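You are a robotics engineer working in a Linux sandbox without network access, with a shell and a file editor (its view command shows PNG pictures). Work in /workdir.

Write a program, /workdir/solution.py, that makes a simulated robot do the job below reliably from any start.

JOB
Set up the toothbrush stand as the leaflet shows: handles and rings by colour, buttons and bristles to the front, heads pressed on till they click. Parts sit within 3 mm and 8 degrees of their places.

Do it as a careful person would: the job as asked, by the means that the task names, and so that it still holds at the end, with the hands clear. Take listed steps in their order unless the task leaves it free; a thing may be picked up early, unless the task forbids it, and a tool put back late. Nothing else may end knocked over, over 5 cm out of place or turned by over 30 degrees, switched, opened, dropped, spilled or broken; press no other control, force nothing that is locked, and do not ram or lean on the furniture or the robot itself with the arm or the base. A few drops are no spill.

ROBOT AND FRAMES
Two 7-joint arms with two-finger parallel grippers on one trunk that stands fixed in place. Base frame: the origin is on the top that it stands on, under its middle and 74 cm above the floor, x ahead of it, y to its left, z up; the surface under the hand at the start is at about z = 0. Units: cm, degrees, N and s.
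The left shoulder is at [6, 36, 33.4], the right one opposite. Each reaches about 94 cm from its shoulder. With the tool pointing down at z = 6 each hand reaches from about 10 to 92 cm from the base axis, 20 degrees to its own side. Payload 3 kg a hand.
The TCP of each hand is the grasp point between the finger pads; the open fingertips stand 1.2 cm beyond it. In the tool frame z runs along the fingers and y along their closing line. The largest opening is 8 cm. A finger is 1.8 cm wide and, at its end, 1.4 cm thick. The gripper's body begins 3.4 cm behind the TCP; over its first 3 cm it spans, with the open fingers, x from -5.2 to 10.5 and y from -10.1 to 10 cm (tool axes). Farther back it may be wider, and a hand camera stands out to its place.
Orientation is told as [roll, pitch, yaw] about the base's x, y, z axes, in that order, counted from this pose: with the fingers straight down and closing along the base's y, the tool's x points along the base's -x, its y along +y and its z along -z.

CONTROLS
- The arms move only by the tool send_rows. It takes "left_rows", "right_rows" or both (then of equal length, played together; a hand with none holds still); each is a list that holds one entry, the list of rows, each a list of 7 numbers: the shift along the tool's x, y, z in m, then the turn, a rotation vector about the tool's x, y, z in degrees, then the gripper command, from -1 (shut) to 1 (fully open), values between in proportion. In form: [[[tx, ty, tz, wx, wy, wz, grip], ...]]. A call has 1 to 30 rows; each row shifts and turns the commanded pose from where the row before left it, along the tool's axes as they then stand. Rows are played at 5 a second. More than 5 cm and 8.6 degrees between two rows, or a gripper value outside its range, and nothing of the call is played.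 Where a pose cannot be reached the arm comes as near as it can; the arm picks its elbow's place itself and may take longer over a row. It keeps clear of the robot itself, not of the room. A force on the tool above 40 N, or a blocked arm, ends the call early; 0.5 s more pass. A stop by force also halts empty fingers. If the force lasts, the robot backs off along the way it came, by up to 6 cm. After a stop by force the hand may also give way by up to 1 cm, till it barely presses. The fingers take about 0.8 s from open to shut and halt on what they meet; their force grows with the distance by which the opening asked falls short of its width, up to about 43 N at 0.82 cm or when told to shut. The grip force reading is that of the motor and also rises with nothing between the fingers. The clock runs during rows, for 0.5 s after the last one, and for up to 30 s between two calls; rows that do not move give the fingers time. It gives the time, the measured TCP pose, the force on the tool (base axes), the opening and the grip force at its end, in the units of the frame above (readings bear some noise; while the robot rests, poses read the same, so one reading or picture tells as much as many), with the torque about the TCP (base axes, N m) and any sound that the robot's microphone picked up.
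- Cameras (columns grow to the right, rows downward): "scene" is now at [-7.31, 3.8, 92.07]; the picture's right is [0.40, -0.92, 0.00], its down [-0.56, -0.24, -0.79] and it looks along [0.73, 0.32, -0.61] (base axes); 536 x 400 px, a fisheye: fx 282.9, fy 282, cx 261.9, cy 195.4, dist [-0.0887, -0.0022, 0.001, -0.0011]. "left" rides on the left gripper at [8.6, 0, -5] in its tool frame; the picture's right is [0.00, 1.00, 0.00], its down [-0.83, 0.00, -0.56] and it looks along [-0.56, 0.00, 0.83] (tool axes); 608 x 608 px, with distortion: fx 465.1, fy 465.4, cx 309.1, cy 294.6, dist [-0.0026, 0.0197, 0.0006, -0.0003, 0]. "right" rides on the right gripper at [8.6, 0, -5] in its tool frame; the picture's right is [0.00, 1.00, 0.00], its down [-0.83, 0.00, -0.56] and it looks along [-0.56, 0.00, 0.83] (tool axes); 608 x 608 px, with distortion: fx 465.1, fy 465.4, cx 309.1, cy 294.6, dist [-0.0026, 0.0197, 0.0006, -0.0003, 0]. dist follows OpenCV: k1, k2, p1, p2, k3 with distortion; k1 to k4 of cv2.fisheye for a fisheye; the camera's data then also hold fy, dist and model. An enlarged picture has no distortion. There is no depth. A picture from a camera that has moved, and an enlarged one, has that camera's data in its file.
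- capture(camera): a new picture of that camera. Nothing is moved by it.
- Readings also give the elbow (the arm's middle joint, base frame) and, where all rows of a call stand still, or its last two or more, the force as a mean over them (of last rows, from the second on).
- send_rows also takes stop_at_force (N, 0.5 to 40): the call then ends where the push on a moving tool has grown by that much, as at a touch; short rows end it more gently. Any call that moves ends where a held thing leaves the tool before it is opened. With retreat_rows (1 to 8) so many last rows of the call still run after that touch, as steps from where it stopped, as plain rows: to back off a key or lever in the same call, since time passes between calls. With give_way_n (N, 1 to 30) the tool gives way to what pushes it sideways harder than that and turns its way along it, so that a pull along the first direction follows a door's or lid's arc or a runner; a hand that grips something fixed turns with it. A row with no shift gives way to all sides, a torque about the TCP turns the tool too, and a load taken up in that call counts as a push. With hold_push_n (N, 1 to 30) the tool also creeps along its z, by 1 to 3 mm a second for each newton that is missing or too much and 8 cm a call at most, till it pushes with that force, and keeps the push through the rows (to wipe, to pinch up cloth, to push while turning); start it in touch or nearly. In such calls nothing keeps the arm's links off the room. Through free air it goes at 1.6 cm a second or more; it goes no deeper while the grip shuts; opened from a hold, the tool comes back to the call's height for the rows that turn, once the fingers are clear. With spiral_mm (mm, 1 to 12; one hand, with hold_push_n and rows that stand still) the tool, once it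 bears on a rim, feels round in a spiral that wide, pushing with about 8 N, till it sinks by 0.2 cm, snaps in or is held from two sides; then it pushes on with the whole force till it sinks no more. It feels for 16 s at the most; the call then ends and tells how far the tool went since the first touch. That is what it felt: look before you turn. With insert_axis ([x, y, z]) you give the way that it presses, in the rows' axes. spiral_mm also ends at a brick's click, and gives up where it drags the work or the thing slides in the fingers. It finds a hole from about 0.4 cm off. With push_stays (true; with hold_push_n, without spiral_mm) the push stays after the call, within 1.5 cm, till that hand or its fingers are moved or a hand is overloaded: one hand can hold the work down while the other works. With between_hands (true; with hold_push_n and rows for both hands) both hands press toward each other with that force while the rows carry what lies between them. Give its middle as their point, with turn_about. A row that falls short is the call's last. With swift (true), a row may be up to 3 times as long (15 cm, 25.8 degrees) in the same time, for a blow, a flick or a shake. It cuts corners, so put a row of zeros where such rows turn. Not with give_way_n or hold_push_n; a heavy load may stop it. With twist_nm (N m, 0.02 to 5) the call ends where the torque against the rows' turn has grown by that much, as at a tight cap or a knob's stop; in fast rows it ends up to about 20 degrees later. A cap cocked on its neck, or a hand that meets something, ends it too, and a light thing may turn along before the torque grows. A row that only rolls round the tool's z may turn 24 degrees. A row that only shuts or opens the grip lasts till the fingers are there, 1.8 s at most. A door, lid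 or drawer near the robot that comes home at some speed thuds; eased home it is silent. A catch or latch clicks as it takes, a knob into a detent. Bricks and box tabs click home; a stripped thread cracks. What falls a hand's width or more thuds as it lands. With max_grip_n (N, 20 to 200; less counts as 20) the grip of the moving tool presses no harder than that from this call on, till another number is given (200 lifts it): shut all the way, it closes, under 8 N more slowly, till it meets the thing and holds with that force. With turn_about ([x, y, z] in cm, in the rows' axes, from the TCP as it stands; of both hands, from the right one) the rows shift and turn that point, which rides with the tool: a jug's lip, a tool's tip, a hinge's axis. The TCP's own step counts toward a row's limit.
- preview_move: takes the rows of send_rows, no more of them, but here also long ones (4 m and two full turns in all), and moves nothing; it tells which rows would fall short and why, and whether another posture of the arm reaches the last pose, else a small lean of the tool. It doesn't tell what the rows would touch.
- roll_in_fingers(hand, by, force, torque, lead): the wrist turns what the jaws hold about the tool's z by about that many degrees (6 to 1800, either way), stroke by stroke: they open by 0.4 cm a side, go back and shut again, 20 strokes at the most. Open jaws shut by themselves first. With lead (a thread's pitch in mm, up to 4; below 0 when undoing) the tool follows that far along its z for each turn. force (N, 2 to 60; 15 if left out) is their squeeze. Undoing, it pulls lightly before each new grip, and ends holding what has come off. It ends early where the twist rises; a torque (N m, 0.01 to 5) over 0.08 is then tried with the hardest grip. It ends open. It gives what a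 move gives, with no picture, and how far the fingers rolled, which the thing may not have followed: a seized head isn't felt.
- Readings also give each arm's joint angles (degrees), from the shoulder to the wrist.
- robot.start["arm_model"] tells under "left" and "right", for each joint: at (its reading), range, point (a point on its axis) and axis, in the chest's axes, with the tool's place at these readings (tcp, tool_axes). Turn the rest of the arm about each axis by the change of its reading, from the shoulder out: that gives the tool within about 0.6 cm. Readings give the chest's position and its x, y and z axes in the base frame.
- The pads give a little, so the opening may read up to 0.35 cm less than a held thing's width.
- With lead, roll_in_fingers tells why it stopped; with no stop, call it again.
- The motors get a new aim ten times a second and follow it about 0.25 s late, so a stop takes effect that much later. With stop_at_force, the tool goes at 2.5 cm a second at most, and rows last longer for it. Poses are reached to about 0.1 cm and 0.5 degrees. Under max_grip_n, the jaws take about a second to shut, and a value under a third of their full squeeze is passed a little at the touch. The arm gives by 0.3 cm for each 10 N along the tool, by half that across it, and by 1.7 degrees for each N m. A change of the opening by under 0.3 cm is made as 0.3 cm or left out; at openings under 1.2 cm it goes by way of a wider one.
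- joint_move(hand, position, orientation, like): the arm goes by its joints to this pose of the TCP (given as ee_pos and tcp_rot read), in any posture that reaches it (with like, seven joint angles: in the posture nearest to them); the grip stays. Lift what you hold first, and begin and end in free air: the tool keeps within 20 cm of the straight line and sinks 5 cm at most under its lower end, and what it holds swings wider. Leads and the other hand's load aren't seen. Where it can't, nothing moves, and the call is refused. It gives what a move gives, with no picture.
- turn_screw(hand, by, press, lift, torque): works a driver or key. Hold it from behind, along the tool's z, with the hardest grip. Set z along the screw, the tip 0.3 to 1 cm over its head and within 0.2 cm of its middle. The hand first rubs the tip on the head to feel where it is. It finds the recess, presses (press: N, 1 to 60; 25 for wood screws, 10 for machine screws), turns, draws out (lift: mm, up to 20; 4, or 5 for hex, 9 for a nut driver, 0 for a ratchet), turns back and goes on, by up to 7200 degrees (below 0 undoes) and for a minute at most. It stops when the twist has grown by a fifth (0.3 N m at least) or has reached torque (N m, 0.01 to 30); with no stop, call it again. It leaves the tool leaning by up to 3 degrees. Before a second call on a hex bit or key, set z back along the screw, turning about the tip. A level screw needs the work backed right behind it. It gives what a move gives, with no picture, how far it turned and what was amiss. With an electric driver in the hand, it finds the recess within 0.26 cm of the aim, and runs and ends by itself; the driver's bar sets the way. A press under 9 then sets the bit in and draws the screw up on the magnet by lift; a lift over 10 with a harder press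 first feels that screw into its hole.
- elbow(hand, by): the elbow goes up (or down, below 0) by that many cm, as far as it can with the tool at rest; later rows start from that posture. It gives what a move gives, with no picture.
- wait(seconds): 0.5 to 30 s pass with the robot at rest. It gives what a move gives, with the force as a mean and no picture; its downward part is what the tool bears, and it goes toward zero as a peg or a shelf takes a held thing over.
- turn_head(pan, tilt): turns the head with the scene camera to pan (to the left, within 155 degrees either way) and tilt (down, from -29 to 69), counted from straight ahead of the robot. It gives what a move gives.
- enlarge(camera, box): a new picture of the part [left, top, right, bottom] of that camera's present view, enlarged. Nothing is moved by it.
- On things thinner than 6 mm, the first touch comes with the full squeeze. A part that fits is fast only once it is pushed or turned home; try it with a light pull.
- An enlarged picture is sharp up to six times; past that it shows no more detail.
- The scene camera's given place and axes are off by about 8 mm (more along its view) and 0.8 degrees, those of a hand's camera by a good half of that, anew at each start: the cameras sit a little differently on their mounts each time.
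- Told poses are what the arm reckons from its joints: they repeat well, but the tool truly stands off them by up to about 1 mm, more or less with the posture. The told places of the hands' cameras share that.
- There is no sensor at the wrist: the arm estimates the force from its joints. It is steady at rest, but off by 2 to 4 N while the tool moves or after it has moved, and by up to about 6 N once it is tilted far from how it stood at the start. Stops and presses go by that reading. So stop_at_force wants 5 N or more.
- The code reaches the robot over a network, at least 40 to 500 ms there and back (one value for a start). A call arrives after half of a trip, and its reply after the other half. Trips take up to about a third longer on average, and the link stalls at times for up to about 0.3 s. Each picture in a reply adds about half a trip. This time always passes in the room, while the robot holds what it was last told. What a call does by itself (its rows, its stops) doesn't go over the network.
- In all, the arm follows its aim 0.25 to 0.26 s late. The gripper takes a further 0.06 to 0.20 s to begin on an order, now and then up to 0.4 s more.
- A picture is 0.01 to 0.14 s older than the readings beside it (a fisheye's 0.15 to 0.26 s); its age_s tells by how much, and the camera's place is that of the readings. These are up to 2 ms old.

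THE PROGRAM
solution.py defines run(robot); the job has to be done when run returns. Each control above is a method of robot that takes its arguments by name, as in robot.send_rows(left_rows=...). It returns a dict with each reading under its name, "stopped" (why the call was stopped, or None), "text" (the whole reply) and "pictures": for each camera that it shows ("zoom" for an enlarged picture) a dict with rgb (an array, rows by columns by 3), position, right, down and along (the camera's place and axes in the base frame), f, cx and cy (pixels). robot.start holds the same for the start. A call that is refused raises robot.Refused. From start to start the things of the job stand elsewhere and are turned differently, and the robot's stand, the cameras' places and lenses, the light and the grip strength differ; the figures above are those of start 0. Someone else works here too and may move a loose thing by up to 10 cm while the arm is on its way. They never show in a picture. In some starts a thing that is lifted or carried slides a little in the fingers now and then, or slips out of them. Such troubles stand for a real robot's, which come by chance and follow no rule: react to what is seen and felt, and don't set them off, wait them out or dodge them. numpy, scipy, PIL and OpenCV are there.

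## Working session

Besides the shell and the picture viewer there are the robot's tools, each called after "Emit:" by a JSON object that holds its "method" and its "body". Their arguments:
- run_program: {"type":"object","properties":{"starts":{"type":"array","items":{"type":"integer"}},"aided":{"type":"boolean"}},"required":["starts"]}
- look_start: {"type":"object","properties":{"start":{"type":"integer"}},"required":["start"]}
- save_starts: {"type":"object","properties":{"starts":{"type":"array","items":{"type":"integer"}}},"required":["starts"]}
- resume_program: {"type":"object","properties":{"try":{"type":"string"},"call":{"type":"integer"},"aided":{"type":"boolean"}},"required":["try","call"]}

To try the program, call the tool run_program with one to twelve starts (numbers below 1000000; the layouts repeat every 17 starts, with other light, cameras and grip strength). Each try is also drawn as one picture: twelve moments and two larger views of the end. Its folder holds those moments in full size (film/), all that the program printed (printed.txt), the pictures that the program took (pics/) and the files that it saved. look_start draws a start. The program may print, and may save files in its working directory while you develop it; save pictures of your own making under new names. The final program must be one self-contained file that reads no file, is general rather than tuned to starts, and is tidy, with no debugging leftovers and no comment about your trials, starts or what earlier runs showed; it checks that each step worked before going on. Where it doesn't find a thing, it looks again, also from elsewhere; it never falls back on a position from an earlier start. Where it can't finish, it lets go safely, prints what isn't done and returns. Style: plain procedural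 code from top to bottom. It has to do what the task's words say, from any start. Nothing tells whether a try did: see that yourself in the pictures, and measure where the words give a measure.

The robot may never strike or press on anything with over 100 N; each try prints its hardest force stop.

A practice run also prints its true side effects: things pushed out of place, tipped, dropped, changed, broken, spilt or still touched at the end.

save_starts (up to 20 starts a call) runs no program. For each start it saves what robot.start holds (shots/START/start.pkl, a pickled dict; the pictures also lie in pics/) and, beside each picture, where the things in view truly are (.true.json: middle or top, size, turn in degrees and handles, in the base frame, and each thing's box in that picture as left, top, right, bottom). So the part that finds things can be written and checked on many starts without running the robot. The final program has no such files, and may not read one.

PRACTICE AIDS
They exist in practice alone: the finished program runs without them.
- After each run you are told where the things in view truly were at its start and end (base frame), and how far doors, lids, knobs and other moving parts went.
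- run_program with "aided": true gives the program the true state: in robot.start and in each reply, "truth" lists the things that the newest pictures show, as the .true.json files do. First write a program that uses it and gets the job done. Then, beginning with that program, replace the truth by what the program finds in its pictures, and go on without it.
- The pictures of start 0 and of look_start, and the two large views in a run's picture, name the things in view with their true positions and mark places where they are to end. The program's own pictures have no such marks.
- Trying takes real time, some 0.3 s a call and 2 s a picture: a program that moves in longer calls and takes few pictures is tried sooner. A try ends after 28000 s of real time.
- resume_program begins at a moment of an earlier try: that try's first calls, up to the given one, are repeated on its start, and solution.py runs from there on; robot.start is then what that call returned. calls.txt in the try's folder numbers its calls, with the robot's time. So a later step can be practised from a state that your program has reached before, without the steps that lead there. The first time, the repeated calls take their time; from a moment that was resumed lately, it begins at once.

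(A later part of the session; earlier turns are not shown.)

```bash
cd /workdir && cat src/c_vision.py src/d_find.py src/f_survey.py
```

```text
# ------------------------------------------------------------------ pictures

def make_view(picture, mount=None, balance=1.0, tool=None, opening=8.0):
    """A picture without distortion, with its edge directions; the fingers are masked out."""
    lens = np.array([[picture['f'], 0, picture['cx']], [0, picture.get('fy', picture['f']), picture['cy']], [0, 0, 1]])
    rgb = np.asarray(picture['rgb'], np.float32)
    size = rgb.shape[1::-1]
    if 'dist' in picture:
        maps = cv2.initUndistortRectifyMap(lens, np.array(picture['dist'], float), None, lens, size, cv2.CV_32FC1)
        rgb = np.clip(cv2.remap(rgb, *maps, cv2.INTER_CUBIC, borderMode=cv2.BORDER_REPLICATE), 0, 255)
    told = np.eye(4)
    told[:3] = np.array([picture[key] for key in ('right', 'down', 'along', 'position')], float).T
    tone = cv2.GaussianBlur(rgb, (0, 0), 0.8) + 25
    view = dict(lens=lens, told=told, camera=told if mount is None else told @ mount, tone=tone, tints={},
                hsv=cv2.cvtColor(cv2.GaussianBlur(rgb, (0, 0), 1.2) * np.float32(balance) / 255, cv2.COLOR_RGB2HSV))
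    clear = np.zeros(rgb.shape[:2], np.float32)
    clear[5:-5, 5:-5] = 1
    if tool is not None:
        for side in (-1, 1):
            corners = [(x, side * (opening / 2 + y), z) for x in (-1.0, 1.0)
                       for y, z in ((-0.08, 1.35), (1.6, 1.35), (-0.08, -0.7), (3.2, -1.8), (1.0, -3.4), (3.2, -3.4))]
            cv2.fillConvexPoly(clear, cv2.convexHull(project(view, carry(tool, corners)).astype(np.int32)), 0)
    flow, noise = edge_flow(np.log(tone), clear, 0.004)
    return dict(view, flow=flow, noise=noise, free=clear)


def edge_flow(image, clear, faintest):
    """For each pixel: its edge's direction at twice the angle, sized by how distinct it is, and whether it counts."""
    dx, dy = (np.atleast_3d(cv2.Sobel(image, cv2.CV_32F, *order, scale=1 / 8)) for order in ((1, 0), (0, 1)))
    xx, yy, xy = (cv2.GaussianBlur(product.sum(2), (0, 0), 0.8) for product in (dx * dx, dy * dy, dx * dy))
    noise = float(np.sqrt(np.percentile(xx + yy, 35)))
    scale = clear / (xx + yy + (3 * noise) ** 2 + faintest ** 2)
    return np.dstack([(xx - yy) * scale, 2 * xy * scale, clear]), noise


def project(view, points):
    local = (points - view['camera'][:3, 3]) @ view['camera'][:3, :3]
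    return pixels(view, local)


def pixels(view, local):
    lens = view['lens']
    return local[..., :2] / np.maximum(local[..., 2:], 0.5) * lens.diagonal()[:2] + lens[:2, 2]


def sample(image, places):
    """The picture's values at a 2-D array of pixel places; zero outside of it."""
    if not places.size:
        return np.zeros(places.shape[:2] + image.shape[2:], np.float32)
    return cv2.remap(image, np.clip(places, -9, 3000).astype(np.float32), None, cv2.INTER_LINEAR)


def blueness(view):
    """How much bluer each pale pixel is than what is round it; clear plastic has about 1."""
    blue = cv2.GaussianBlur(np.log((view['tone'][..., 2] - 15) / (view['tone'][..., 0] - 15)), (0, 0), 2)
    blue = np.clip(128 + 200 * blue, 0, 255)
    reach = int(np.clip(2100 / view['camera'][2, 3], 65, 127))
    return (blue - cv2.medianBlur(blue.astype(np.uint8), 2 * reach + 1)) / 12


def tint(view, colour):
    """How well each pixel has this colour, from 0 to 1."""
    if colour not in view['tints']:
        hsv = view['hsv']
        if colour == 'clear':
            match = np.clip(1.5 * blueness(view) - 0.4, 0, 1) * (hsv[..., 1] < 0.3)
        else:
            hue, tolerance, saturation = HUES[colour]
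            match = (np.clip((tolerance - abs(wrap(hsv[..., 0] - hue))) / 6 + 0.5, 0, 1)
                     * np.clip((hsv[..., 1] - saturation) / 0.12 + 0.5, 0, 1))
        view['tints'][colour] = match * view['flow'][..., 2]
    return view['tints'][colour]


def flow_for(view, model):
    """The view's edges. For a model of clear plastic, whose outline is faint, the edges of blueness are added."""
    if 'clear' not in model['colours']:
        return view['flow']
    if 'blue flow' not in view:
        view['blue flow'] = view['flow'].copy()
        view['blue flow'][..., :2] += edge_flow(np.clip(blueness(view), -0.3, 1.5), view['free'], 0.05)[0][..., :2]
        view['blue flow'][..., :2] *= 0.6
    return view['blue flow']


# ------------------------------------------------------------------ what a model looks like

def hidden(model, pose, points, eye):
    """Which of the points the model hides from the eye."""
    result = np.zeros(len(points), bool)
    if model['box'] is not None:
        into = inverse(pose @ frame(UP * model['box'][2]))
        start, ray = carry(into, points), carry(into, eye) - carry(into, points) + 1e-9
        ends = np.stack([(side * (model['box'] - 0.15) - start) / ray for side in (-1, 1)])
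        result |= np.maximum(ends.min(0).max(1), 0) < ends.max(0).min(1)
    for body in model['bodies']:
        into = inverse(pose @ body['pose'])
        start, ray = carry(into, points), carry(into, eye) - carry(into, points) + 1e-9
        heights, radii = body['solid'].T
        square = (ray[:, :2] ** 2).sum(1)
        nearest = -(start[:, :2] * ray[:, :2]).sum(1) / square
        half = np.sqrt(np.maximum(nearest ** 2 - ((start[:, :2] ** 2).sum(1) - radii.max() ** 2) / square, 0))
        ends = (np.array([[heights[0] + 0.03], [heights[-1] - 0.06]]) - start[:, 2]) / ray[:, 2]
        first = np.maximum(np.maximum(nearest - half, ends.min(0)), 0)
        last = np.minimum(np.minimum(nearest + half, ends.max(0)), 1)
        steps = first[:, None] + (last - first)[:, None] * np.linspace(0.04, 0.96, 10)
        along = start[:, None] + steps[..., None] * ray[:, None]
        inside = length(along[..., :2]) < np.interp(along[..., 2], heights, radii) - 0.05
        result |= (last > first) & inside.any(1)
    return result


def outline(model, eye):
    """Points and tangents of the model's outline, in its own frame, as seen from the eye."""
    rows = [model['edges']]
    for body in model['bodies']:
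        x, y, z = carry(inverse(body['pose']), eye)
        height, radius, slope = body['sides'].T
        cosine = (radius + slope * (z - height)) / max(np.hypot(x, y), 1e-6)
        height, radius, slope, cosine = (values[abs(cosine) < 0.95] for values in (height, radius, slope, cosine))
        for side in (-1, 1):
            angle = np.arctan2(y, x) + side * np.arccos(cosine)
            outward = np.c_[np.cos(angle), np.sin(angle), 0 * angle]
            rows.append(placed(body['pose'], np.c_[outward * radius[:, None] + UP * height[:, None],
                                                   outward * slope[:, None] + UP]))
    if model['box'] is not None:
        rounding = 0.3
        core, middle = model['box'] - rounding, UP * model['box'][2]
        for along in np.eye(3):
            first, second = np.roll(along, 1), np.roll(along, 2)
            for a, b in ((1, 1), (-1, 1), (-1, -1), (1, -1)):
                corner = middle + core * (a * first + b * second)
                normal = unit(np.cross(along, eye - corner))
                normal *= np.sign(normal @ (a * first + b * second))
                if min(a * normal @ first, b * normal @ second) >= 0:
                    rows.append(line(*(corner + rounding * normal + end * core * along for end in (-1, 1))))
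    return np.vstack(rows)


def in_sight(points, eye, solids):
    """Which of the points none of the solids (model and pose) hides from the eye."""
    seen, rays = np.ones(len(points), bool), unit(points - eye)
    for model, pose in solids:
        centres = carry(pose, model['discs'][:, :3]) - eye
        if ((centres ** 2).sum(1) - (rays @ centres.T) ** 2 < model['discs'][:, 3] ** 2 + 1).any():
            seen &= ~hidden(model, pose, points, eye)
    return seen


def visible_edges(view, model, pose, others=()):
    """The model's edge points that the view shows, and the edges' normals in the picture."""
    eye = view['camera'][:3, 3]
    rows = outline(model, carry(inverse(pose), eye))
    points, tangents = carry(pose, rows[:, :3]), rows[:, 3:] @ pose[:3, :3].T
    seen = in_sight(points, eye, [(model, pose), *others])
    seen &= abs((unit(points - eye) * unit(tangents)).sum(1)) < 0.97
    points, tangents = points[seen], tangents[seen]
    along = unit(project(view, points + 0.01 * tangents) - project(view, points))
    return points, np.c_[-along[:, 1], along[:, 0]]


def visible_patches(view, model, pose, others=()):
    eye = view['camera'][:3, 3]
    points, normals = carry(pose, model['patches'][:, :3]), model['patches'][:, 3:] @ pose[:3, :3].T
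    seen = ((unit(eye - points) * normals).sum(1) > 0.25) & in_sight(points, eye, [(model, pose), *others])
    return points[seen], model['colours'][seen]


# ------------------------------------------------------------------ finding models in pictures

def changes_of(deltas, pivot):
    """Rigid motions from rows of a shift and a rotation vector, both in the pivot's frame."""
    motions = np.tile(np.eye(4), (len(deltas), 1, 1))
    motions[:, :3, :3] = Rotation.from_rotvec(deltas[:, 3:], degrees=True).as_matrix()
    motions[:, :3, 3] = deltas[:, :3]
    return pivot @ motions @ inverse(pivot)


def agreement(flow, normals):
    """How well edges with these normals agree with the picture's edges at their places."""
    return flow[..., 0] * (normals[:, 0] ** 2 - normals[:, 1] ** 2) + flow[..., 1] * 2 * normals.prod(1)


def evidence(views, model, pose, changes, others=(), stride=1):
    """For each change of the pose: how well the edges agree, and how well the colours do."""
    edge, edges, colour, colours = np.zeros((4, len(changes)))
    for view in views:
        into = (inverse(view['camera']) @ changes).astype(np.float32)

        def places(points):
            return pixels(view, points.astype(np.float32) @ into[:, :3, :3].transpose(0, 2, 1) + into[:, None, :3, 3])

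        points, normals = (rows[::stride] for rows in visible_edges(view, model, pose, others))
        flow = sample(flow_for(view, model), places(points))
        edge += agreement(flow, normals).sum(1)
        edges += flow[..., 2].sum(1)
        points, names = (rows[::stride] for rows in visible_patches(view, model, pose, others))
        for name in set(names):
            where = places(points[names == name])
            colour += sample(tint(view, name), where).sum(1)
            colours += sample(view['flow'], where)[..., 2].sum(1)
    return edge / np.maximum(edges + 12 / stride, 55 / stride), (colour + 0.5) / (colours + 0.5)


def rate(views, model, pose, changes=np.eye(4)[None], others=(), stride=1):
    edge, colour = evidence(views, model, pose, changes, others, stride)
    return edge * np.clip(colour / 0.5, 0.1, 1)


def climb(views, model, pose, spread, pivot=None, others=(), rounds=5, doubt=0.0):
    """Improves a pose by ever smaller random changes within the spread (shift and turn); doubt holds it back."""
    random, best = np.random.default_rng(0), np.zeros(6)
    varied = (np.arange(400) > 0)[:, None] * (np.array(spread) > 0.03)
    pivot = frame(pose[:3, 3]) if pivot is None else pivot
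    for scale in 0.6 ** np.arange(rounds):
        shares = best + random.uniform(-scale, scale, varied.shape) * varied
        changes = changes_of(shares * spread, pivot)
        ratings = rate(views, model, changes[0] @ pose, changes @ inverse(changes[0]), others, stride=2)
        best = shares[np.argmax(ratings - doubt * (shares ** 2).sum(1))]
    return changes_of(best[None] * spread, pivot)[0] @ pose


def difference(pose, expected, pivot):
    """The shift and the turn, in the pivot's frame, that take the expected pose to this one."""
    offset = inverse(pivot) @ pose @ inverse(expected) @ pivot
    return np.r_[offset[:3, 3], rotation_of(offset)]


def nearest_edges(view, places, normals, reach):
    """Distances along the normals to the picture's edges, and where there is one."""
    steps = np.arange(-reach - 1, reach + 1.01, 0.5)
    across = places[:, None] + steps[:, None] * normals[:, None]
    profile = sum(sample(view['tone'], across + k * normals[:, None, ::-1] * (1, -1)) for k in (-1.5, 0, 1.5))
    profile /= profile.mean(1, keepdims=True) + 1
    slope, steps = length(profile[:, 2:] - profile[:, :-2]), steps[1:-1]
    peaks = (slope[:, 1:-1] >= slope[:, :-2]) & (slope[:, 1:-1] > slope[:, 2:])
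    merit = peaks * np.sqrt(slope[:, 1:-1]) * np.exp(-0.7 * (steps[1:-1] / reach) ** 2)
    best, rows = merit.argmax(1) + 1, np.arange(len(places))
    before, peak, after = (slope[rows, best + k] for k in (-1, 0, 1))
    found = (merit.max(1) > 0) & (peak > 1.5 * view['noise'])
    found &= sample(view['flow'], across[:, [0, -1]])[..., 2].min(1) > 0.99
    return steps[best] + 0.25 * (before - after) / np.minimum(before - 2 * peak + after, -1e-6), found


def fit(views, model, pose, expected, sigma, pivot=None, others=()):
    """Fits the model's edges to the pictures. The pose is expected within sigma (shift and turn)."""
    pivot = frame(expected[:3, 3]) if pivot is None else pivot
    delta = difference(pose, expected, pivot)
    for reach in (4, 3, 2, 1.5):
        changes = changes_of(delta + np.r_[np.zeros((1, 6)), np.eye(6) * 0.01], pivot)
        pose = changes[0] @ expected
        slopes, gaps = [np.zeros((0, 6))], [np.zeros(0)]
        for view in views:
            points, normals = visible_edges(view, model, pose, others)
            if len(points):
                places = np.array([project(view, carry(change @ inverse(changes[0]), points)) for change in changes])
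                distance, found = nearest_edges(view, places[0], normals, reach)
                slopes.append((((places[1:] - places[0]) * normals).sum(2).T / 0.01)[found])
                gaps.append(distance[found])
        slopes, gaps, step = np.vstack(slopes), np.concatenate(gaps), np.zeros(6)
        for _ in range(6):
            weighted = slopes.T * 0.5 / (1 + ((gaps - slopes @ step) / (0.35 * reach)) ** 2)
            step = np.linalg.solve(weighted @ slopes + np.diag(1 / np.square(sigma)),
                                   weighted @ gaps - delta / np.square(sigma))
        delta = delta + step
    return changes_of(delta[None], pivot)[0] @ expected


def shifts_of(offsets):
    changes = np.tile(np.eye(4), (len(offsets), 1, 1))
    changes[:, :offsets.shape[1], 3] = offsets
    return changes


def pixel_size(view, point):
    return length(view['camera'][:3, 3] - point) / view['lens'][0, 0]


def find_stand(view, near, half):
    """The stand's pose within half of a point, from the rims of its round sockets, and its rating."""
    step = 2.0 * pixel_size(view, near)
    axis, margin = span(half + 13, step), int(13 / step)
    offsets = shifts_of(grid(axis, axis))
    slack = np.ones((2 * int(0.4 / step) + 1,) * 2, np.uint8)
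    maps = []
    for name, (centre, z, inner, outer) in SOCKETS.items():
        if name != 'floss':
            rim = shape(z, outer, edges=[circle(z, inner)[::2], circle(z, outer)[1::2]])
            found = np.concatenate([rate([view], rim, frame(near), part) for part in np.array_split(offsets, 8)])
< truncated lines 290-453 >
...             (-80, -15, 26), (-20, 15, 27), (-135, 0, 28)):
        middle = job['stand'][:3, 3]
        view = look_at(job, hand, middle, side_at(hand, middle, wrist), tilt, height)
        pose, rating = (None, 0) if view is None else find_stand(view, middle, 3 if views else 6)
        if rating > 0.55:
            views.append(view)
            poses.append(pose)
            job['stand'] = frame(pose[:3, 3], UP * heading(pose[:3, 0]))
        if len(views) == 5:
            break
    if len(views) < 3:
        return False
    mount, stand, _ = calibrate(views, poses)
    for view in views:
        view['camera'] = view['told'] @ mount
    poses = [fit([view], SHAPES['stand'], stand, stand, (0.3, 0.3, 0.3, 0.5, 0.5, 0.5)) for view in views]
    mount, stand, miss = calibrate(views, poses)
    job['mount'][hand], job['balance'][hand] = mount, white_balance(views, stand)
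    job['stand'], job['stands'][hand] = stand.copy(), stand
    return miss < 1.5


def overview(job, hand):
    """Views of the tray's middle and of its end on this hand's side."""
    front, end = front_of(job), HANDS[hand] * np.sign(job['stand'][1, 1])
    return (look_from(job, hand, carry(job['stand'], (TRAY_MIDDLE[0], 0, 0)), [front], 32)
            + look_from(job, hand, carry(job['stand'], (TRAY_MIDDLE[0], 26 * end, 0)), [front, front + 55 * end], 32))


def tiles(job, beyond=0):
    """Middles of 4 cm squares that cover the tray and a border round it."""
    points = grid(span(60 + beyond, 4), span(60 + beyond, 4), [0]) + job['stand'][:3, 3]
    points[:, 2] = floor_level(job['stand'], points)
    return points[off_tray(job, points) < beyond + 1]


def overlaps(model, pose, others, share=0.6):
    """Whether the thing would be inside of one of the others, with their radii taken by this share."""
    centres = carry(pose, model['discs'][:, :3])
    for other, other_pose in others:
        apart = length(centres[:, None] - carry(other_pose, other['discs'][:, :3]))
        if (apart < share * (model['discs'][:, 3:] + other['discs'][:, 3])).any():
            return True
    return False


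def upright(job, pose, hand=None):
    """The pose standing straight on whatever is under it."""
    level = floor_level(job['stands'].get(hand, job['stand']), pose[:3, 3])
    return frame((*pose[:2, 3], level), UP * heading(pose[:3, 0]))


def model_of(part, lean):
    return SHAPES['lying cover'] if part['kind'] == 'cover' and 35 < lean < 145 else part['model']


def presence(job, part, views):
    """The rating of a part right where it is thought to be."""
    return locate(views, model_of(part, lean_of(part['pose'])), part['pose'], (0.1, 0.1, 0.05, 0.3, 0.3, 0.01),
                  (0.2, 0.2, 0.1, 1, 1, 0.01), part['pose'], solids(job, part))[1]


def measure(job, part, views, guess, hand=None):
    """A part's pose near the guess, and its rating."""
    model, others = model_of(part, lean_of(guess)), solids(job, part)
    turn = 6 if part['kind'] == 'floss' else 0.01
    if lean_of(guess) > 3 or guess[2, 3] > upright(job, guess)[2, 3] + 0.3:
        return locate(views, model, guess, (0.15, 0.15, 0.15, 1, 1, turn / 2), (0.4, 0.4, 0.4, 4, 4, turn),
                      guess @ frame(UP * model['height'] / 2), others)
    guess = climb(views, model, upright(job, guess, hand), (0.7, 0.7, 0, 0, 0, 2 * turn), others=others, rounds=4)
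    return locate(views, model, guess, (0.15, 0.15, 0.06, 0.3, 0.3, turn), (0.4, 0.4, 0.2, 4, 4, turn), others=others)


def obliqueness(view, pose):
    """How far the view is from facing the front of a thing with this pose."""
    return abs(heading(carry(inverse(pose), view['camera'][:3, 3])))


def facing(job, part, views, pose):
    """The pose of a handle or a head, turned about its axis to where its front is."""
    others = solids(job, part)
    if part['kind'] == 'head':
        pose = best_turn(views, BRISTLES, pose, span(165, 15), span(6, 3), others, 0.1)
    elif part['kind'] == 'handle':
        rough = pose @ frame(turn=UP * find_button(views, part['socket'], pose, others))
        if all(obliqueness(view, rough) > 50 for view in views):
            return pose if is_near(rough, pose, 1, 20) else rough
        pose = best_turn(views, HANDLE_FRONT, rough, [0], span(21, 1.5), others)
    else:
        return pose
    return fit(views, part['model'], pose, pose, (0.05, 0.05, 0.02, 0.1, 0.1, 4), pose, others)


def is_convincing(part, rating):
    return rating > (0.33 if part['kind'] in ('head', 'cover') else 0.4)


def find_standing(job, views, wanted, middles):
    """Looks for the wanted parts standing near the middles, and notes the poses of those that it finds."""
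    while wanted:
        alike = [part for part in wanted if part['model'] is wanted[0]['model']]
        wanted = [part for part in wanted if part['model'] is not wanted[0]['model']]
        model, turns = alike[0]['model'], range(0, 180, 15) if alike[0]['kind'] == 'floss' else [0]
        rough = sweep(views, model, [frame(turn=UP * (front_of(job) + turn)) for turn in turns], middles)
        rough = [(rating, pose) for rating, pose in rough if not overlaps(model, pose, things(job))]
        rough = [pose for rating, pose in rough[:3 * len(alike) + 3] if rating > 0.55 * rough[0][0]]
        measured = sorted((measure(job, alike[0], showing(views, model, pose), pose) for pose in rough),
                          key=lambda each: -each[1])
        for pose, rating in measured:
            if alike and is_convincing(alike[0], rating) and not overlaps(model, pose, things(job)):
                part = alike.pop(0)
                part['pose'] = facing(job, part, showing(views, model, pose), pose)


def carrier_of(job, part):
    """The handle that a ring, a head or a cover goes onto; None for the other parts."""
    if 'seat' not in KINDS[part['kind']]:
        return None
    return next(each for each in job['parts'] if each['kind'] == 'handle' and each['socket'] == part['socket'])


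def placed_under(job, part):
    return [each for each in job['parts'] if each['socket'] == part['socket'] and each['placed']]


def is_due(job, part):
    """Whether all that goes under this part is in its place."""
    stack = [each for each in job['parts'] if each['socket'] == part['socket']]
    return all(each['placed'] for each in takewhile(lambda each: each is not part, stack))


def is_loose(job, part):
    """Whether the part can be taken by itself: it isn't clicked on, and it carries no other."""
    return not part['clicked'] and (not part['placed'] or placed_under(job, part)[-1] is part)


def seat_of(job, part, stand):
    """The part's pose in its place."""
    handle = carrier_of(job, part)
    if handle is None:
        return stand @ frame((*SOCKETS[part['socket']][0], 0))
    seat = handle['pose'] @ frame(UP * KINDS[part['kind']]['seat'])
    return seat @ frame(turn=UP * (front_of(job) - heading(seat[:3, 0])))


def check_seat(job, part, views, seat, least):
    """Looks for the part in or just above its seat. If its rating is over least, notes its pose and if it is home."""
    kind = part['kind']
    turn = 3 if kind == 'floss' else 0.01
    pose, rating = locate(views, part['model'], seat, (0.12, 0.12, 0.06, 0.4, 0.4, turn), (0.3, 0.3, 0.5, 3, 3, turn),
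                          others=solids(job, part))
    if rating > least:
        pose = facing(job, part, views, pose)
        miss = inverse(seat) @ pose
        askew = kind == 'handle' and abs(heading(miss[:3, 0])) > 4
        home = length(miss[:3, 3]) < 0.35 and lean_of(miss) < 5 and not askew
        part.update(pose=pose, placed=part['clicked'] if kind == 'head' else home)


def tumbles(part, lean):
    """The poses about the origin in which a part may have come to rest with this lean."""
    uppers = (0, 90) if part['kind'] == 'floss' else (0,)
    angles = range(0, 360, 5 if lean == 90 else 12) if lean % 180 or part['kind'] == 'floss' else (0,)
    return [frame(turn=UP * angle) @ resting(part['model'], lean, upper) for upper in uppers for angle in angles]


def end_over_end(part, pose):
    return pose @ frame(UP * part['model']['height']) @ FLIP


def unexplained(job, view):
    """The view without the edges of the stand, the tray and the parts whose places are known."""
    known, free = solids(job), view['free'].copy()
    for model, pose in known + [(FITTINGS, job['stand'])]:
        points = visible_edges(view, model, pose, known)[0]
        points = points[carry(inverse(view['camera']), points)[:, 2] > 3]
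        for place in np.clip(project(view, points), -9, 3000).round().astype(int).tolist():
            cv2.circle(free, place, 4, 0, -1)
    return dict({key: value for key, value in view.items() if key != 'blue flow'},
                free=free, flow=view['flow'] * np.dstack([free, free, view['free']]))


def is_possible(job, part, pose):
    """Whether a part can rest so: not in the floor, not in another part, not where it was sought in vain."""
    model = part['model']
    centres, middle = carry(pose, model['discs'][:, :3]), frame(UP * model['height'] / 2)
    lowest = centres[:, 2] - model['discs'][:, 3] * np.sin(np.radians(lean_of(pose)))
    return ((lowest - floor_level(job['stand'], centres)).min() > -0.6 and not overlaps(model, pose, things(job))
            and sum(is_near(pose @ middle, old @ middle, 1, 181) for old in part['mistaken']) < 2)


def find_leaning(job, views, part, middles, lean):
    """The pose and rating of a part with about this lean near the middles: sought in each view, then fitted in all."""
    model, found = model_of(part, lean), []
    middle = frame(UP * model['height'] / 2)
    box = grid(span(3, 0.5), span(3, 0.5), (1, 3, 6))
    for view in views:
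        likely = [place for place in middles if not len(model['colours'])
                  or sample(tint(view, model['colours'][0]), project(view, place + box)[None]).max() > 0.5]
        tried = []
        for _, pose in sweep([view], model, tumbles(part, lean), likely):
            repeated = any(is_near(pose @ middle, other @ middle, 1.2, 16) for other in tried)
            if repeated or overlaps(model, pose, things(job)):
                continue
            tried.append(pose)
            centre = (pose @ middle)[:3, 3]
            ray = unit(view['camera'][:3, 3] - centre)
            pivot = frame(centre, unit(np.cross(UP, ray)) * np.degrees(np.arccos(ray[2])))
            pose = climb(views, model, pose, (0.2, 0.2, 2.0, 14, 14, 3), pivot, solids(job), 8)
            for guess in (pose, end_over_end(part, pose)):
                found.append(measure(job, part, views, facing(job, part, views, guess)))
            if len(tried) == 10:
                break
    best = None, 0
    for pose, rating in found:
        merit = rating - 0.012 * np.clip(off_tray(job, pose[:3, 3]), 0, 7) - 0.03 * (lean_of(pose) > 135)
        if part['kind'] == 'floss':
            merit += 0.25 * lettering(views, pose)
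        if merit > best[1] and is_possible(job, part, pose):
            lengthwise = shifts_of(np.outer((-1.5, 1.5), pose[:3, 2]))
            if rate(views, model, pose, lengthwise, solids(job)).min() < 0.75 * rating:
                best = pose, merit
    return best


def find_anyhow(job, views, part, middles):
    """Looks for a part near the middles, however it stands or lies, and notes its pose if it finds it."""
    views, pose, rating = [unexplained(job, view) for view in views], None, 0
    for lean in (0, 90, 180, 60, 25):
        if rating < 0.55:
            pose, rating = max((pose, rating), find_leaning(job, views, part, middles, lean), key=lambda each: each[1])
    if is_convincing(part, rating):
        part['pose'] = end_over_end(part, pose) if part['kind'] == 'ring' and lean_of(pose) > 90 else pose


def lose(part, near):
    part.update(pose=None, held=None, placed=False, near=near)


def recheck(job, views):
    """Notes which parts these views show to be gone, or jolted in their seats. A part that carries another can't be."""
    for part in job['parts']:
        if part['pose'] is None or not is_loose(job, part):
            continue
        model, pose, others = part['model'], part['pose'], solids(job, part)
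        useful = showing(views, model, pose)
        shown = sum(sample(view['flow'], project(view, visible_edges(view, model, pose, others)[0])[None])[..., 2].sum()
                    for view in useful)
        if shown < (100 if part['kind'] in ('ring', 'floss') else 200):
            continue
        rating = presence(job, part, useful)
        if rating < (0.15 if len(model['colours']) else 0.25):
            lose(part, pose)
        elif part['placed']:
            jolted, better = locate(useful, model, pose, (0.1, 0.1, 0.05, 0.3, 0.3, 0.01), (0.4, 0.4, 0.4, 9, 9, 3),
                                    pose @ frame(UP * model['height'] / 2), others)
            if better > max(rating + 0.15, 0.45) and not is_near(jolted, pose, 0.35, 6):
                part.update(pose=jolted, placed=False)


def search(job, part):
    """Looks for a part that isn't where it was: round its last place first, then over the tray and round it."""
    places = [carry(job['stand'], (TRAY_MIDDLE[0], along, 0)) for along in (-27, -9, 9, 27)]
    if part['near'] is not None:
        places = [part['near'][:3, 3]] + sorted(places, key=lambda place: length(place - part['near'][:3, 3]))
    for place in places:
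        point = np.r_[place[:2], job['stand'][2, 3]]
        hand = min(HANDS, key=lambda each: abs(range_of(each, point) - 50))
        take_turn(job, hand)
        set_fingers(job, hand, 8)
        views = look_from(job, hand, point, side_at(hand, point, np.array([-140, -45, 45])), 27)
        recheck(job, views)
        if is_due(job, part):
            seat = seat_of(job, part, job['stands'][hand])
            check_seat(job, part, showing(views, part['model'], seat), seat, 0.4)
        middles = tiles(job, 16)
        for each in job['parts']:
            if each['pose'] is None and (each is part or each['near'] is not None):
                find_anyhow(job, views, each, middles[length(middles - point) < 19])
        job['strays'] += [pose[:3, 3] for _, pose in things(job) if off_tray(job, pose[:3, 3]) > -3]
        if part['pose'] is not None:
            return True
    return False


def survey(job, views):
    """Finds all the parts on the tray; the coloured ones first, as they are the easiest to tell."""
    middles = tiles(job)
    wanted = sorted(job['parts'], key=lambda part: (not len(part['model']['colours']), part['kind'] == 'head'))
    find_standing(job, views, wanted, middles[middles[:, 2] < job['stand'][2, 3] - 0.5])
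    for part in job['parts']:
        if part['pose'] is None:
            search(job, part)
        if part['pose'] is not None and part['kind'] in HOLDERS:
            job['holders'].append((post(*HOLDERS[part['kind']]), upright(job, part['pose'])))
```

```bash
cd /workdir && cat dev/trace.py dev/slide.py dev/sum.sh dev/hyaw.py dev/heads.py dev/ed.py build.sh; ls dev runs | head -250
```

```text
# ---- development tracing (not part of the final program)
import builtins, time, pickle, traceback
LOG = open('log.txt', 'w')
J = {}
def log(*a): builtins.print('%6.1f' % (J['job']['reading']['clock'] if J else 0), *a, file=LOG, flush=True)
def pr(p): return 'None' if p is None else '%s y%.1f l%.1f' % (np.round(p[:3, 3], 2).tolist(), heading(p[:3, 0]), lean_of(p))
def wrapf(name, after=None, before=None):
    f = globals()[name]
    def g(*a, **k):
        if before: before(*a, **k)
        t = time.process_time(); r = f(*a, **k); J['dt'] = time.process_time() - t
        if after: after(r, *a, **k)
        return r
    globals()[name] = g
def _play(r, job, hand, poses, **o):
    R = job['reading']; e = tool_pose(job, hand)[:3, 3] - poses[-1][:3, 3]
    if r or o or R.get('heard') or length(e) > .4:
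        log('    mv', hand[0], np.round(poses[-1][:3, 3], 2).tolist(), 'err', np.round(e, 2).tolist(), 'F', R[hand + '_force'], 'w', R[hand + '_grip_width'], np.round(R[hand + '_joint angles']).astype(int).tolist(), list(o), (r or '')[:90], R.get('heard', ''))
    if R[hand + '_joint angles'][6] < -198 or R[hand + '_joint angles'][6] > 108: log('    J7', R[hand + '_joint angles'])
wrapf('play', _play, lambda job, *a, **k: J.update(job=job))
def truths(job):
    t = J.get('truth') or []
    return t['things'] if isinstance(t, dict) else t
NAMES = dict(cup='cup', floss='floss', pump='pump', pot='pot', timer='timer', handle='handle', ring='ring', head='head', cover='cover')
def tr(job, p, pose):
    c = carry(pose, UP * p['model']['height'] / 2)
    L = [t for t in truths(job) if p['kind'] in t['name'] and 'centre' in t]
    if not L: return ''
    t = min(L, key=lambda t: length(np.array(t['centre']) - c))
    if p['kind'] == 'head' and length(np.array(t['centre']) - c) > 4: return ''
    d = np.array(t['centre']) - c - (.13 * pose[:3, 0] if p['kind'] == 'head' else 0)
    return ' | T %s y%s l%s%s' % (np.round(d, 1).tolist(), t.get('yaw'), t.get('tilt'), ' <<<' if length(d) > .3 or abs(t.get('tilt', 0) - lean_of(pose)) > 3 else '')
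def _look(v, job, hand):
    J['n'] = J.get('n', 0) + 1
    J.setdefault('looks', []).append(dict(hand=hand, tool=tool_pose(job, hand), w=opening_of(job, hand), told=v['told'], mount=job['mount'].get(hand), bal=job['balance'].get(hand, 1.0), stand=job['stands'].get(hand), truth=truths(job), holders=[(m['radius'], q) for m, q in job['holders']], parts=[(p['name'], p['pose'], p['held'], p['placed']) for p in job['parts']]))
    pickle.dump(J['looks'], open('looks.pkl', 'wb'))
wrapf('look', _look)
wrapf('spot_the_stand', lambda r, job: log('scene', pr(r)))
wrapf('calibrate', lambda r, *a: log('cal', np.round(r[0][:3, 3], 2), np.round(rotation_of(r[0]), 2), pr(r[1]), round(r[2], 2)))
wrapf('look_at', lambda r, job, hand, *a, **k: r is None and log('  look_at FAILED', hand, a))
wrapf('in_reach', lambda r, job, hand, s: r or log('  not in reach', hand, pr(s[-1])))
wrapf('survey', lambda r, job, v: log('survey %.0fs' % J['dt'], '; '.join(p['name'] + ' ' + pr(p['pose']) for p in job['parts'])))
wrapf('search', lambda r, job, p: log('  SEARCH', p['name'], pr(p['pose']), '%.0fs' % J['dt']))
wrapf('advance', lambda r, job, p: r or log('FAILED', p['name']), lambda job, p: log('==', p['name'], 'AGAIN' * (p['tries'] > 1)))
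wrapf('plan_room', lambda r, job, p: log('  ROOM', r[0] and r[0]['name'], '%.0fs' % J['dt']))
for _n in ('plan_for_seat', 'plan_aside'): wrapf(_n, lambda r, job, p, *a: (r or a or not is_fallen(p['pose'])) and log('  plan', r and (r['hand'], 'side', round(heading(r['grip'][:3, 0])), 'tilt', round(180 - lean_of(r['grip'])), 'at', np.round(r['grip'][:3, 3], 2).tolist(), ('turn', round(heading(r['turn'][:3, 0]))) if r['spot'] is None else ('spot', pr(r['spot']))), '%.1fs' % J['dt']))
_locate = locate
def locate(views, model, expected, *a, **k):
    r = _locate(views, model, expected, *a, **k); J['loc'] = r; J['exp'] = expected
    return r
wrapf('find_button', lambda r, *a: J.update(front=r))
J0 = None
wrapf('facing', lambda r, job, p, v, pose: p['kind'] in ('handle', 'head') and len(v) == 1 and log('  front', J.get('front'), '->', pr(r)))
def fr(p): return ''
wrapf('measure', lambda r, job, p, v, g, hand=None: hand and log('  look#%d' % J['n'], pr(r[0]), '%.2f' % r[1] + tr(job, p, r[0])))
def _fingers(job, hand, w):
    if w == 0: log('  pre#%d' % J['n'], np.round(J['loc'][0][:3, 3] - J['exp'][:3, 3], 2).tolist(), '%.2f' % J['loc'][1])
wrapf('set_fingers', None, _fingers)
wrapf('pick', lambda r, job, p, plan: log('  pick', r, 'w', opening_of(job, plan['hand'])))
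def _held(r, job, p, plan, v, doubt):
    d = inverse(plan['grip']); t = p['held'] @ inverse(d)
    log('  held#%d' % J['n'], np.round(t[:3, 3], 2).tolist(), np.round(rotation_of(t), 1).tolist(), '%.2f' % J['loc'][1], 'w', opening_of(job, plan['hand']), tr(job, p, tool_pose(job, plan['hand']) @ p['held']))
wrapf('measure_held', _held)
wrapf('measure_seat', lambda r, job, p, *a: log('  seat', pr(r), ('%.2f hy %.1f' % (J['loc'][1], heading(J['loc'][0][:3, 0]))) if carrier_of(job, p) else ''))
wrapf('press_on', lambda r, job, p, *a: log('  pressed', r))
wrapf('find_slide', lambda r, *a: r and log('  SLIDE %.2f' % r))
wrapf('set_down', None, lambda job, p, plan: log('  SET DOWN', p['name']))
wrapf('lose', None, lambda p, near: log('  LOSE', p['name'], '%.2f' % J['loc'][1]))
wrapf('straighten', lambda r, job, hand: abs(J['j'][2]) >= 50 and log('  STRAIGHTEN', hand, np.round(J['j']).tolist(), '->', np.round(job['reading'][hand + '_joint angles']).tolist()), lambda job, hand: J.update(j=job['reading'][hand + '_joint angles']))
wrapf('recheck', lambda r, job, v: log('  recheck #%d' % J['n'], len(v), 'views'))
wrapf('find_leaning', lambda r, job, v, p, m, lean: log('  fallen?', p['name'], lean, pr(r[0]), '%.2f %.0fs' % (r[1], J['dt']), '' if r[0] is None else tr(job, p, r[0])))
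wrapf('check_seat', lambda r, job, p, v, seat, least: log('  check#%d' % J['n'], p['placed'], np.round(J['loc'][0][:3, 3] - seat[:3, 3], 2).tolist(), 'yaw %.1f lean %.1f' % (heading((inverse(seat) @ (J['loc'][0] if p['pose'] is None else p['pose']))[:3, 0]), lean_of(J['loc'][0])), '%.2f' % J['loc'][1] + tr(job, p, J['loc'][0])))
_run = run
def run(robot):
    class Spy:
        def __getattr__(s, n): return getattr(robot, n)
        def capture(s, **k):
            r = robot.capture(**k); J['truth'] = r.get('truth'); return r
    try: _run(Spy())
    except Exception:
        log(traceback.format_exc()); raise
    log('end')


# ---- practice only: grips parts higher, or turned, than the program believes
_pick2 = pick
RNG = {}
MOST = dict(cup=1.8, floss=1.5, pump=2.1, pot=1.6, timer=1.5, handle=1.3, head=0.9, cover=2.0, ring=0)
def pick(job, part, plan):
    rng = RNG.setdefault(0, np.random.default_rng(abs(hash(tuple(job['robot'].start['right_ee_pos']))) % 2 ** 32))
    if part['tries'] > 1 or plan['spot'] is not None or part['kind'] == 'ring' or rng.random() < 0.35:
        return _pick2(job, part, plan)
    s = rng.uniform(0.4, 1) * MOST[part['kind']]
    s = min(s, part['model']['height'] + 0.6 - plan['grip'][2, 3])
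    a = rng.choice((-1, 1)) * rng.uniform(4, 9) * (part['kind'] in ('handle', 'head'))
    if a and rng.random() < 0.5: s = 0
    log('  FAKE slide %.1f turn %.1f' % (s, a))
    ok = _pick2(job, part, dict(plan, grip=frame(UP * s, UP * a) @ plan['grip']))
    if ok: part['held'] = inverse(plan['grip'])
    return ok
#!/bin/bash
# sum.sh run  -> anomalies only
for d in /workdir/runs/$1_*; do echo "#### $(basename $d) $(tail -1 $d/log.txt) $(cat $d/printed.txt 2>/dev/null | tail -1 | cut -c1-150)"
awk '/ == /{p=$3" "$4} /<<<|False|FAILED|SEARCH|None|Error|Traceback|J7|thud|left the tool|NOTE/{print p": "$0}' $d/log.txt | cut -c1-${2:-200} | head -${3:-14}; done
import pickle,numpy as np,sys,glob,re
for d in sorted(glob.glob('/workdir/runs/%s_*'%sys.argv[1])):
    L=pickle.load(open(d+'/looks.pkl','rb'));tag={};cur=''
    for l in open(d+'/log.txt'):
        m=re.search(r' == (.*?) ?(AGAIN)?$',l)
        if m: cur=m.group(1)
        m=re.search(r'(look|pre|held|check)#(\d+)',l)
        if m: tag[int(m.group(2))]=cur+' '+m.group(1)
    st=L[-1]['stand'];f=np.degrees(np.arctan2(st[1,0],st[0,0]))
    print(d[-12:])
    for c,y in (('red',-11),('green',-5),('blue',1)):
        q=st@np.array([2.6,y,7.5,1]);last=None;o=[]
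        for n,r in enumerate(L,1):
            s=[t for t in r['truth'] if 'handle' in t['name'] and np.linalg.norm(np.array(t['centre'])-q[:3])<.6]
            if s:
                a=round(s[0]['yaw']-90-f)
                if last is None or abs(a-last)>=2: o.append('%d (#%d %s)'%(a,n,tag.get(n,'')));last=a
        print('  ',c,' -> '.join(o))
import pickle,numpy as np,sys,glob,re
for d in sorted(glob.glob('/workdir/runs/%s_*'%sys.argv[1])):
    L=pickle.load(open(d+'/looks.pkl','rb'));cur='';o=[]
    st=L[-1]['stand'];f=np.degrees(np.arctan2(st[1,0],st[0,0]))
    for l in open(d+'/log.txt'):
        m=re.search(r' == (.*?) ?(AGAIN)?$',l)
        if m:
            cur=m.group(1)
            if 'head' in cur: o.append('\n  '+cur+':')
        if 'head' not in cur: continue
        m=re.search(r'FAKE slide (\S+) turn (\S+)',l)
        if m: o.append('FAKE %s/%s'%m.groups())
        m=re.search(r"tilt', (\d+)",l)
        if m and m.group(1)!='0': o.append('tilt'+m.group(1))
        m=re.search(r'mv . \[.*?, .*?, (\S+)\] err \[.*?, .*?, (\S+)\] F \[(.*?)\].*(stop_at|hold_push)(.*)',l)
        if m and float(m.group(1))>15: o.append('{%s%s F%s%s}'%('P' if 'hold' in m.group(4) else '',m.group(2),m.group(3).split(', ')[2],' STOP' if 'stopped' in m.group(5) else ' snap' if 'snap' in m.group(5) else ''))
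        m=re.search(r'(look|pre|held|check)#(\d+)',l)
        if m and int(m.group(2))<=len(L):
            r=L[int(m.group(2))-1];y=dict(red=-11,green=-5,blue=1)[cur.split()[0]];q=st@np.array([2.6,y,7.5,1])
            if np.linalg.norm(r['tool'][:2,3]-q[:2])>6: continue
            s=[t for t in r['truth'] if 'handle' in t['name'] and np.linalg.norm(np.array(t['centre'])[:2]-q[:2])<1.5]
            h=[t for t in r['truth'] if 'head' in t['name'] and 'centre' in t and np.linalg.norm(np.array(t['centre'])[:2]-q[:2])<1.5]
            o.append('%s[H%s%s]'%(m.group(1),s and '%d%s'%(round(s[0]['yaw']-90-f),'' if abs(s[0]['centre'][2]-9.8)<.15 else ' z%.1f'%s[0]['centre'][2]),' b%d z%.1f'%(round(h[0]['yaw']-90-f),h[0]['centre'][2]) if h else ''))
        m=re.search(r'front .* y(\S+) l',l)
        if m and float(re.search(r'\[.*, (\S+)\]',l).group(1))>10: o.append('m%.0f'%(float(m.group(1))-f))
    print(d[-12:],' '.join(o)[:1500])
def sub(f,a,b):
    f='/workdir/'+f;s=open(f).read();assert s.count(a)==1,(f,a,s.count(a));open(f,'w').write(s.replace(a,b))
def cut(f,a,b,new):
    f='/workdir/'+f;s=open(f).read();i=s.index(a);j=s.index(b,i+1) if b else len(s);open(f,'w').write(s[:i]+new+s[j:])
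A,B,C,D,E,F,G,T=['src/%s.py'%n for n in 'a_maths b_shapes c_vision d_find e_arms f_survey g_job'.split()]+['dev/trace.py']
#!/bin/bash
# build.sh [dev files...]  -> solution.py
cd /workdir; cat src/*.py "$@" > solution.py; python -m py_compile solution.py && wc -l solution.py
dev:
base.py
cal.pkl
cal0.py
cal1.py
collect.py
drop.py
dsum.py
ed.py
exp1.py
exp2.py
geo.py
handles.pkl
heads.py
held.pkl
hyaw.py
m180.py
meas.py
mkhandles.py
mkheld.py
mont.py
off.py
reach.py
rect.py
shapefit.py
slide.py
sum.sh
tfallen.py
tfinal.py
thandle.py
theld.py
tnominal.py
tplan.py
trace.py
trecheck.py
tsearch.py
tsurvey.py

runs:
002_start1
003_start0
004_start0
005_start0
006_start0
007_start0
008_start0
009_start1
009_start2
009_start3
009_start4
009_start5
009_start6
009_start8
009_start9
010_start10206
010_start11908
010_start13609
010_start15311
010_start1701
010_start17012
010_start3402
010_start5103
010_start6804
010_start8505
011_start0
011_start1
011_start10
011_start14
011_start15
011_start16
011_start19
011_start5
011_start6
011_start7
012_start0
013_start0
013_start14
014_start14
015_start0
015_start10206
015_start14
016_start10
016_start101
016_start102
016_start10206
016_start103
016_start104
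016_start105
016_start106
016_start107
016_start14
016_start15
016_start7
017_start10
017_start14
018_start200
018_start201
018_start202
018_start203
018_start204
018_start205
018_start206
018_start207
018_start208
018_start209
018_start211
018_start214
019_start221
019_start222
019_start223
019_start224
019_start228
019_start231
019_start235
019_start236
020_start238
020_start239
020_start240
020_start241
020_start242
020_start243
020_start245
020_start248
020_start252
020_start253
021_start300
021_start301
021_start302
021_start303
021_start304
021_start305
021_start307
021_start309
021_start311
021_start313
021_start315
021_start316
022_start320
022_start321
022_start322
022_start323
022_start330
022_start333
```

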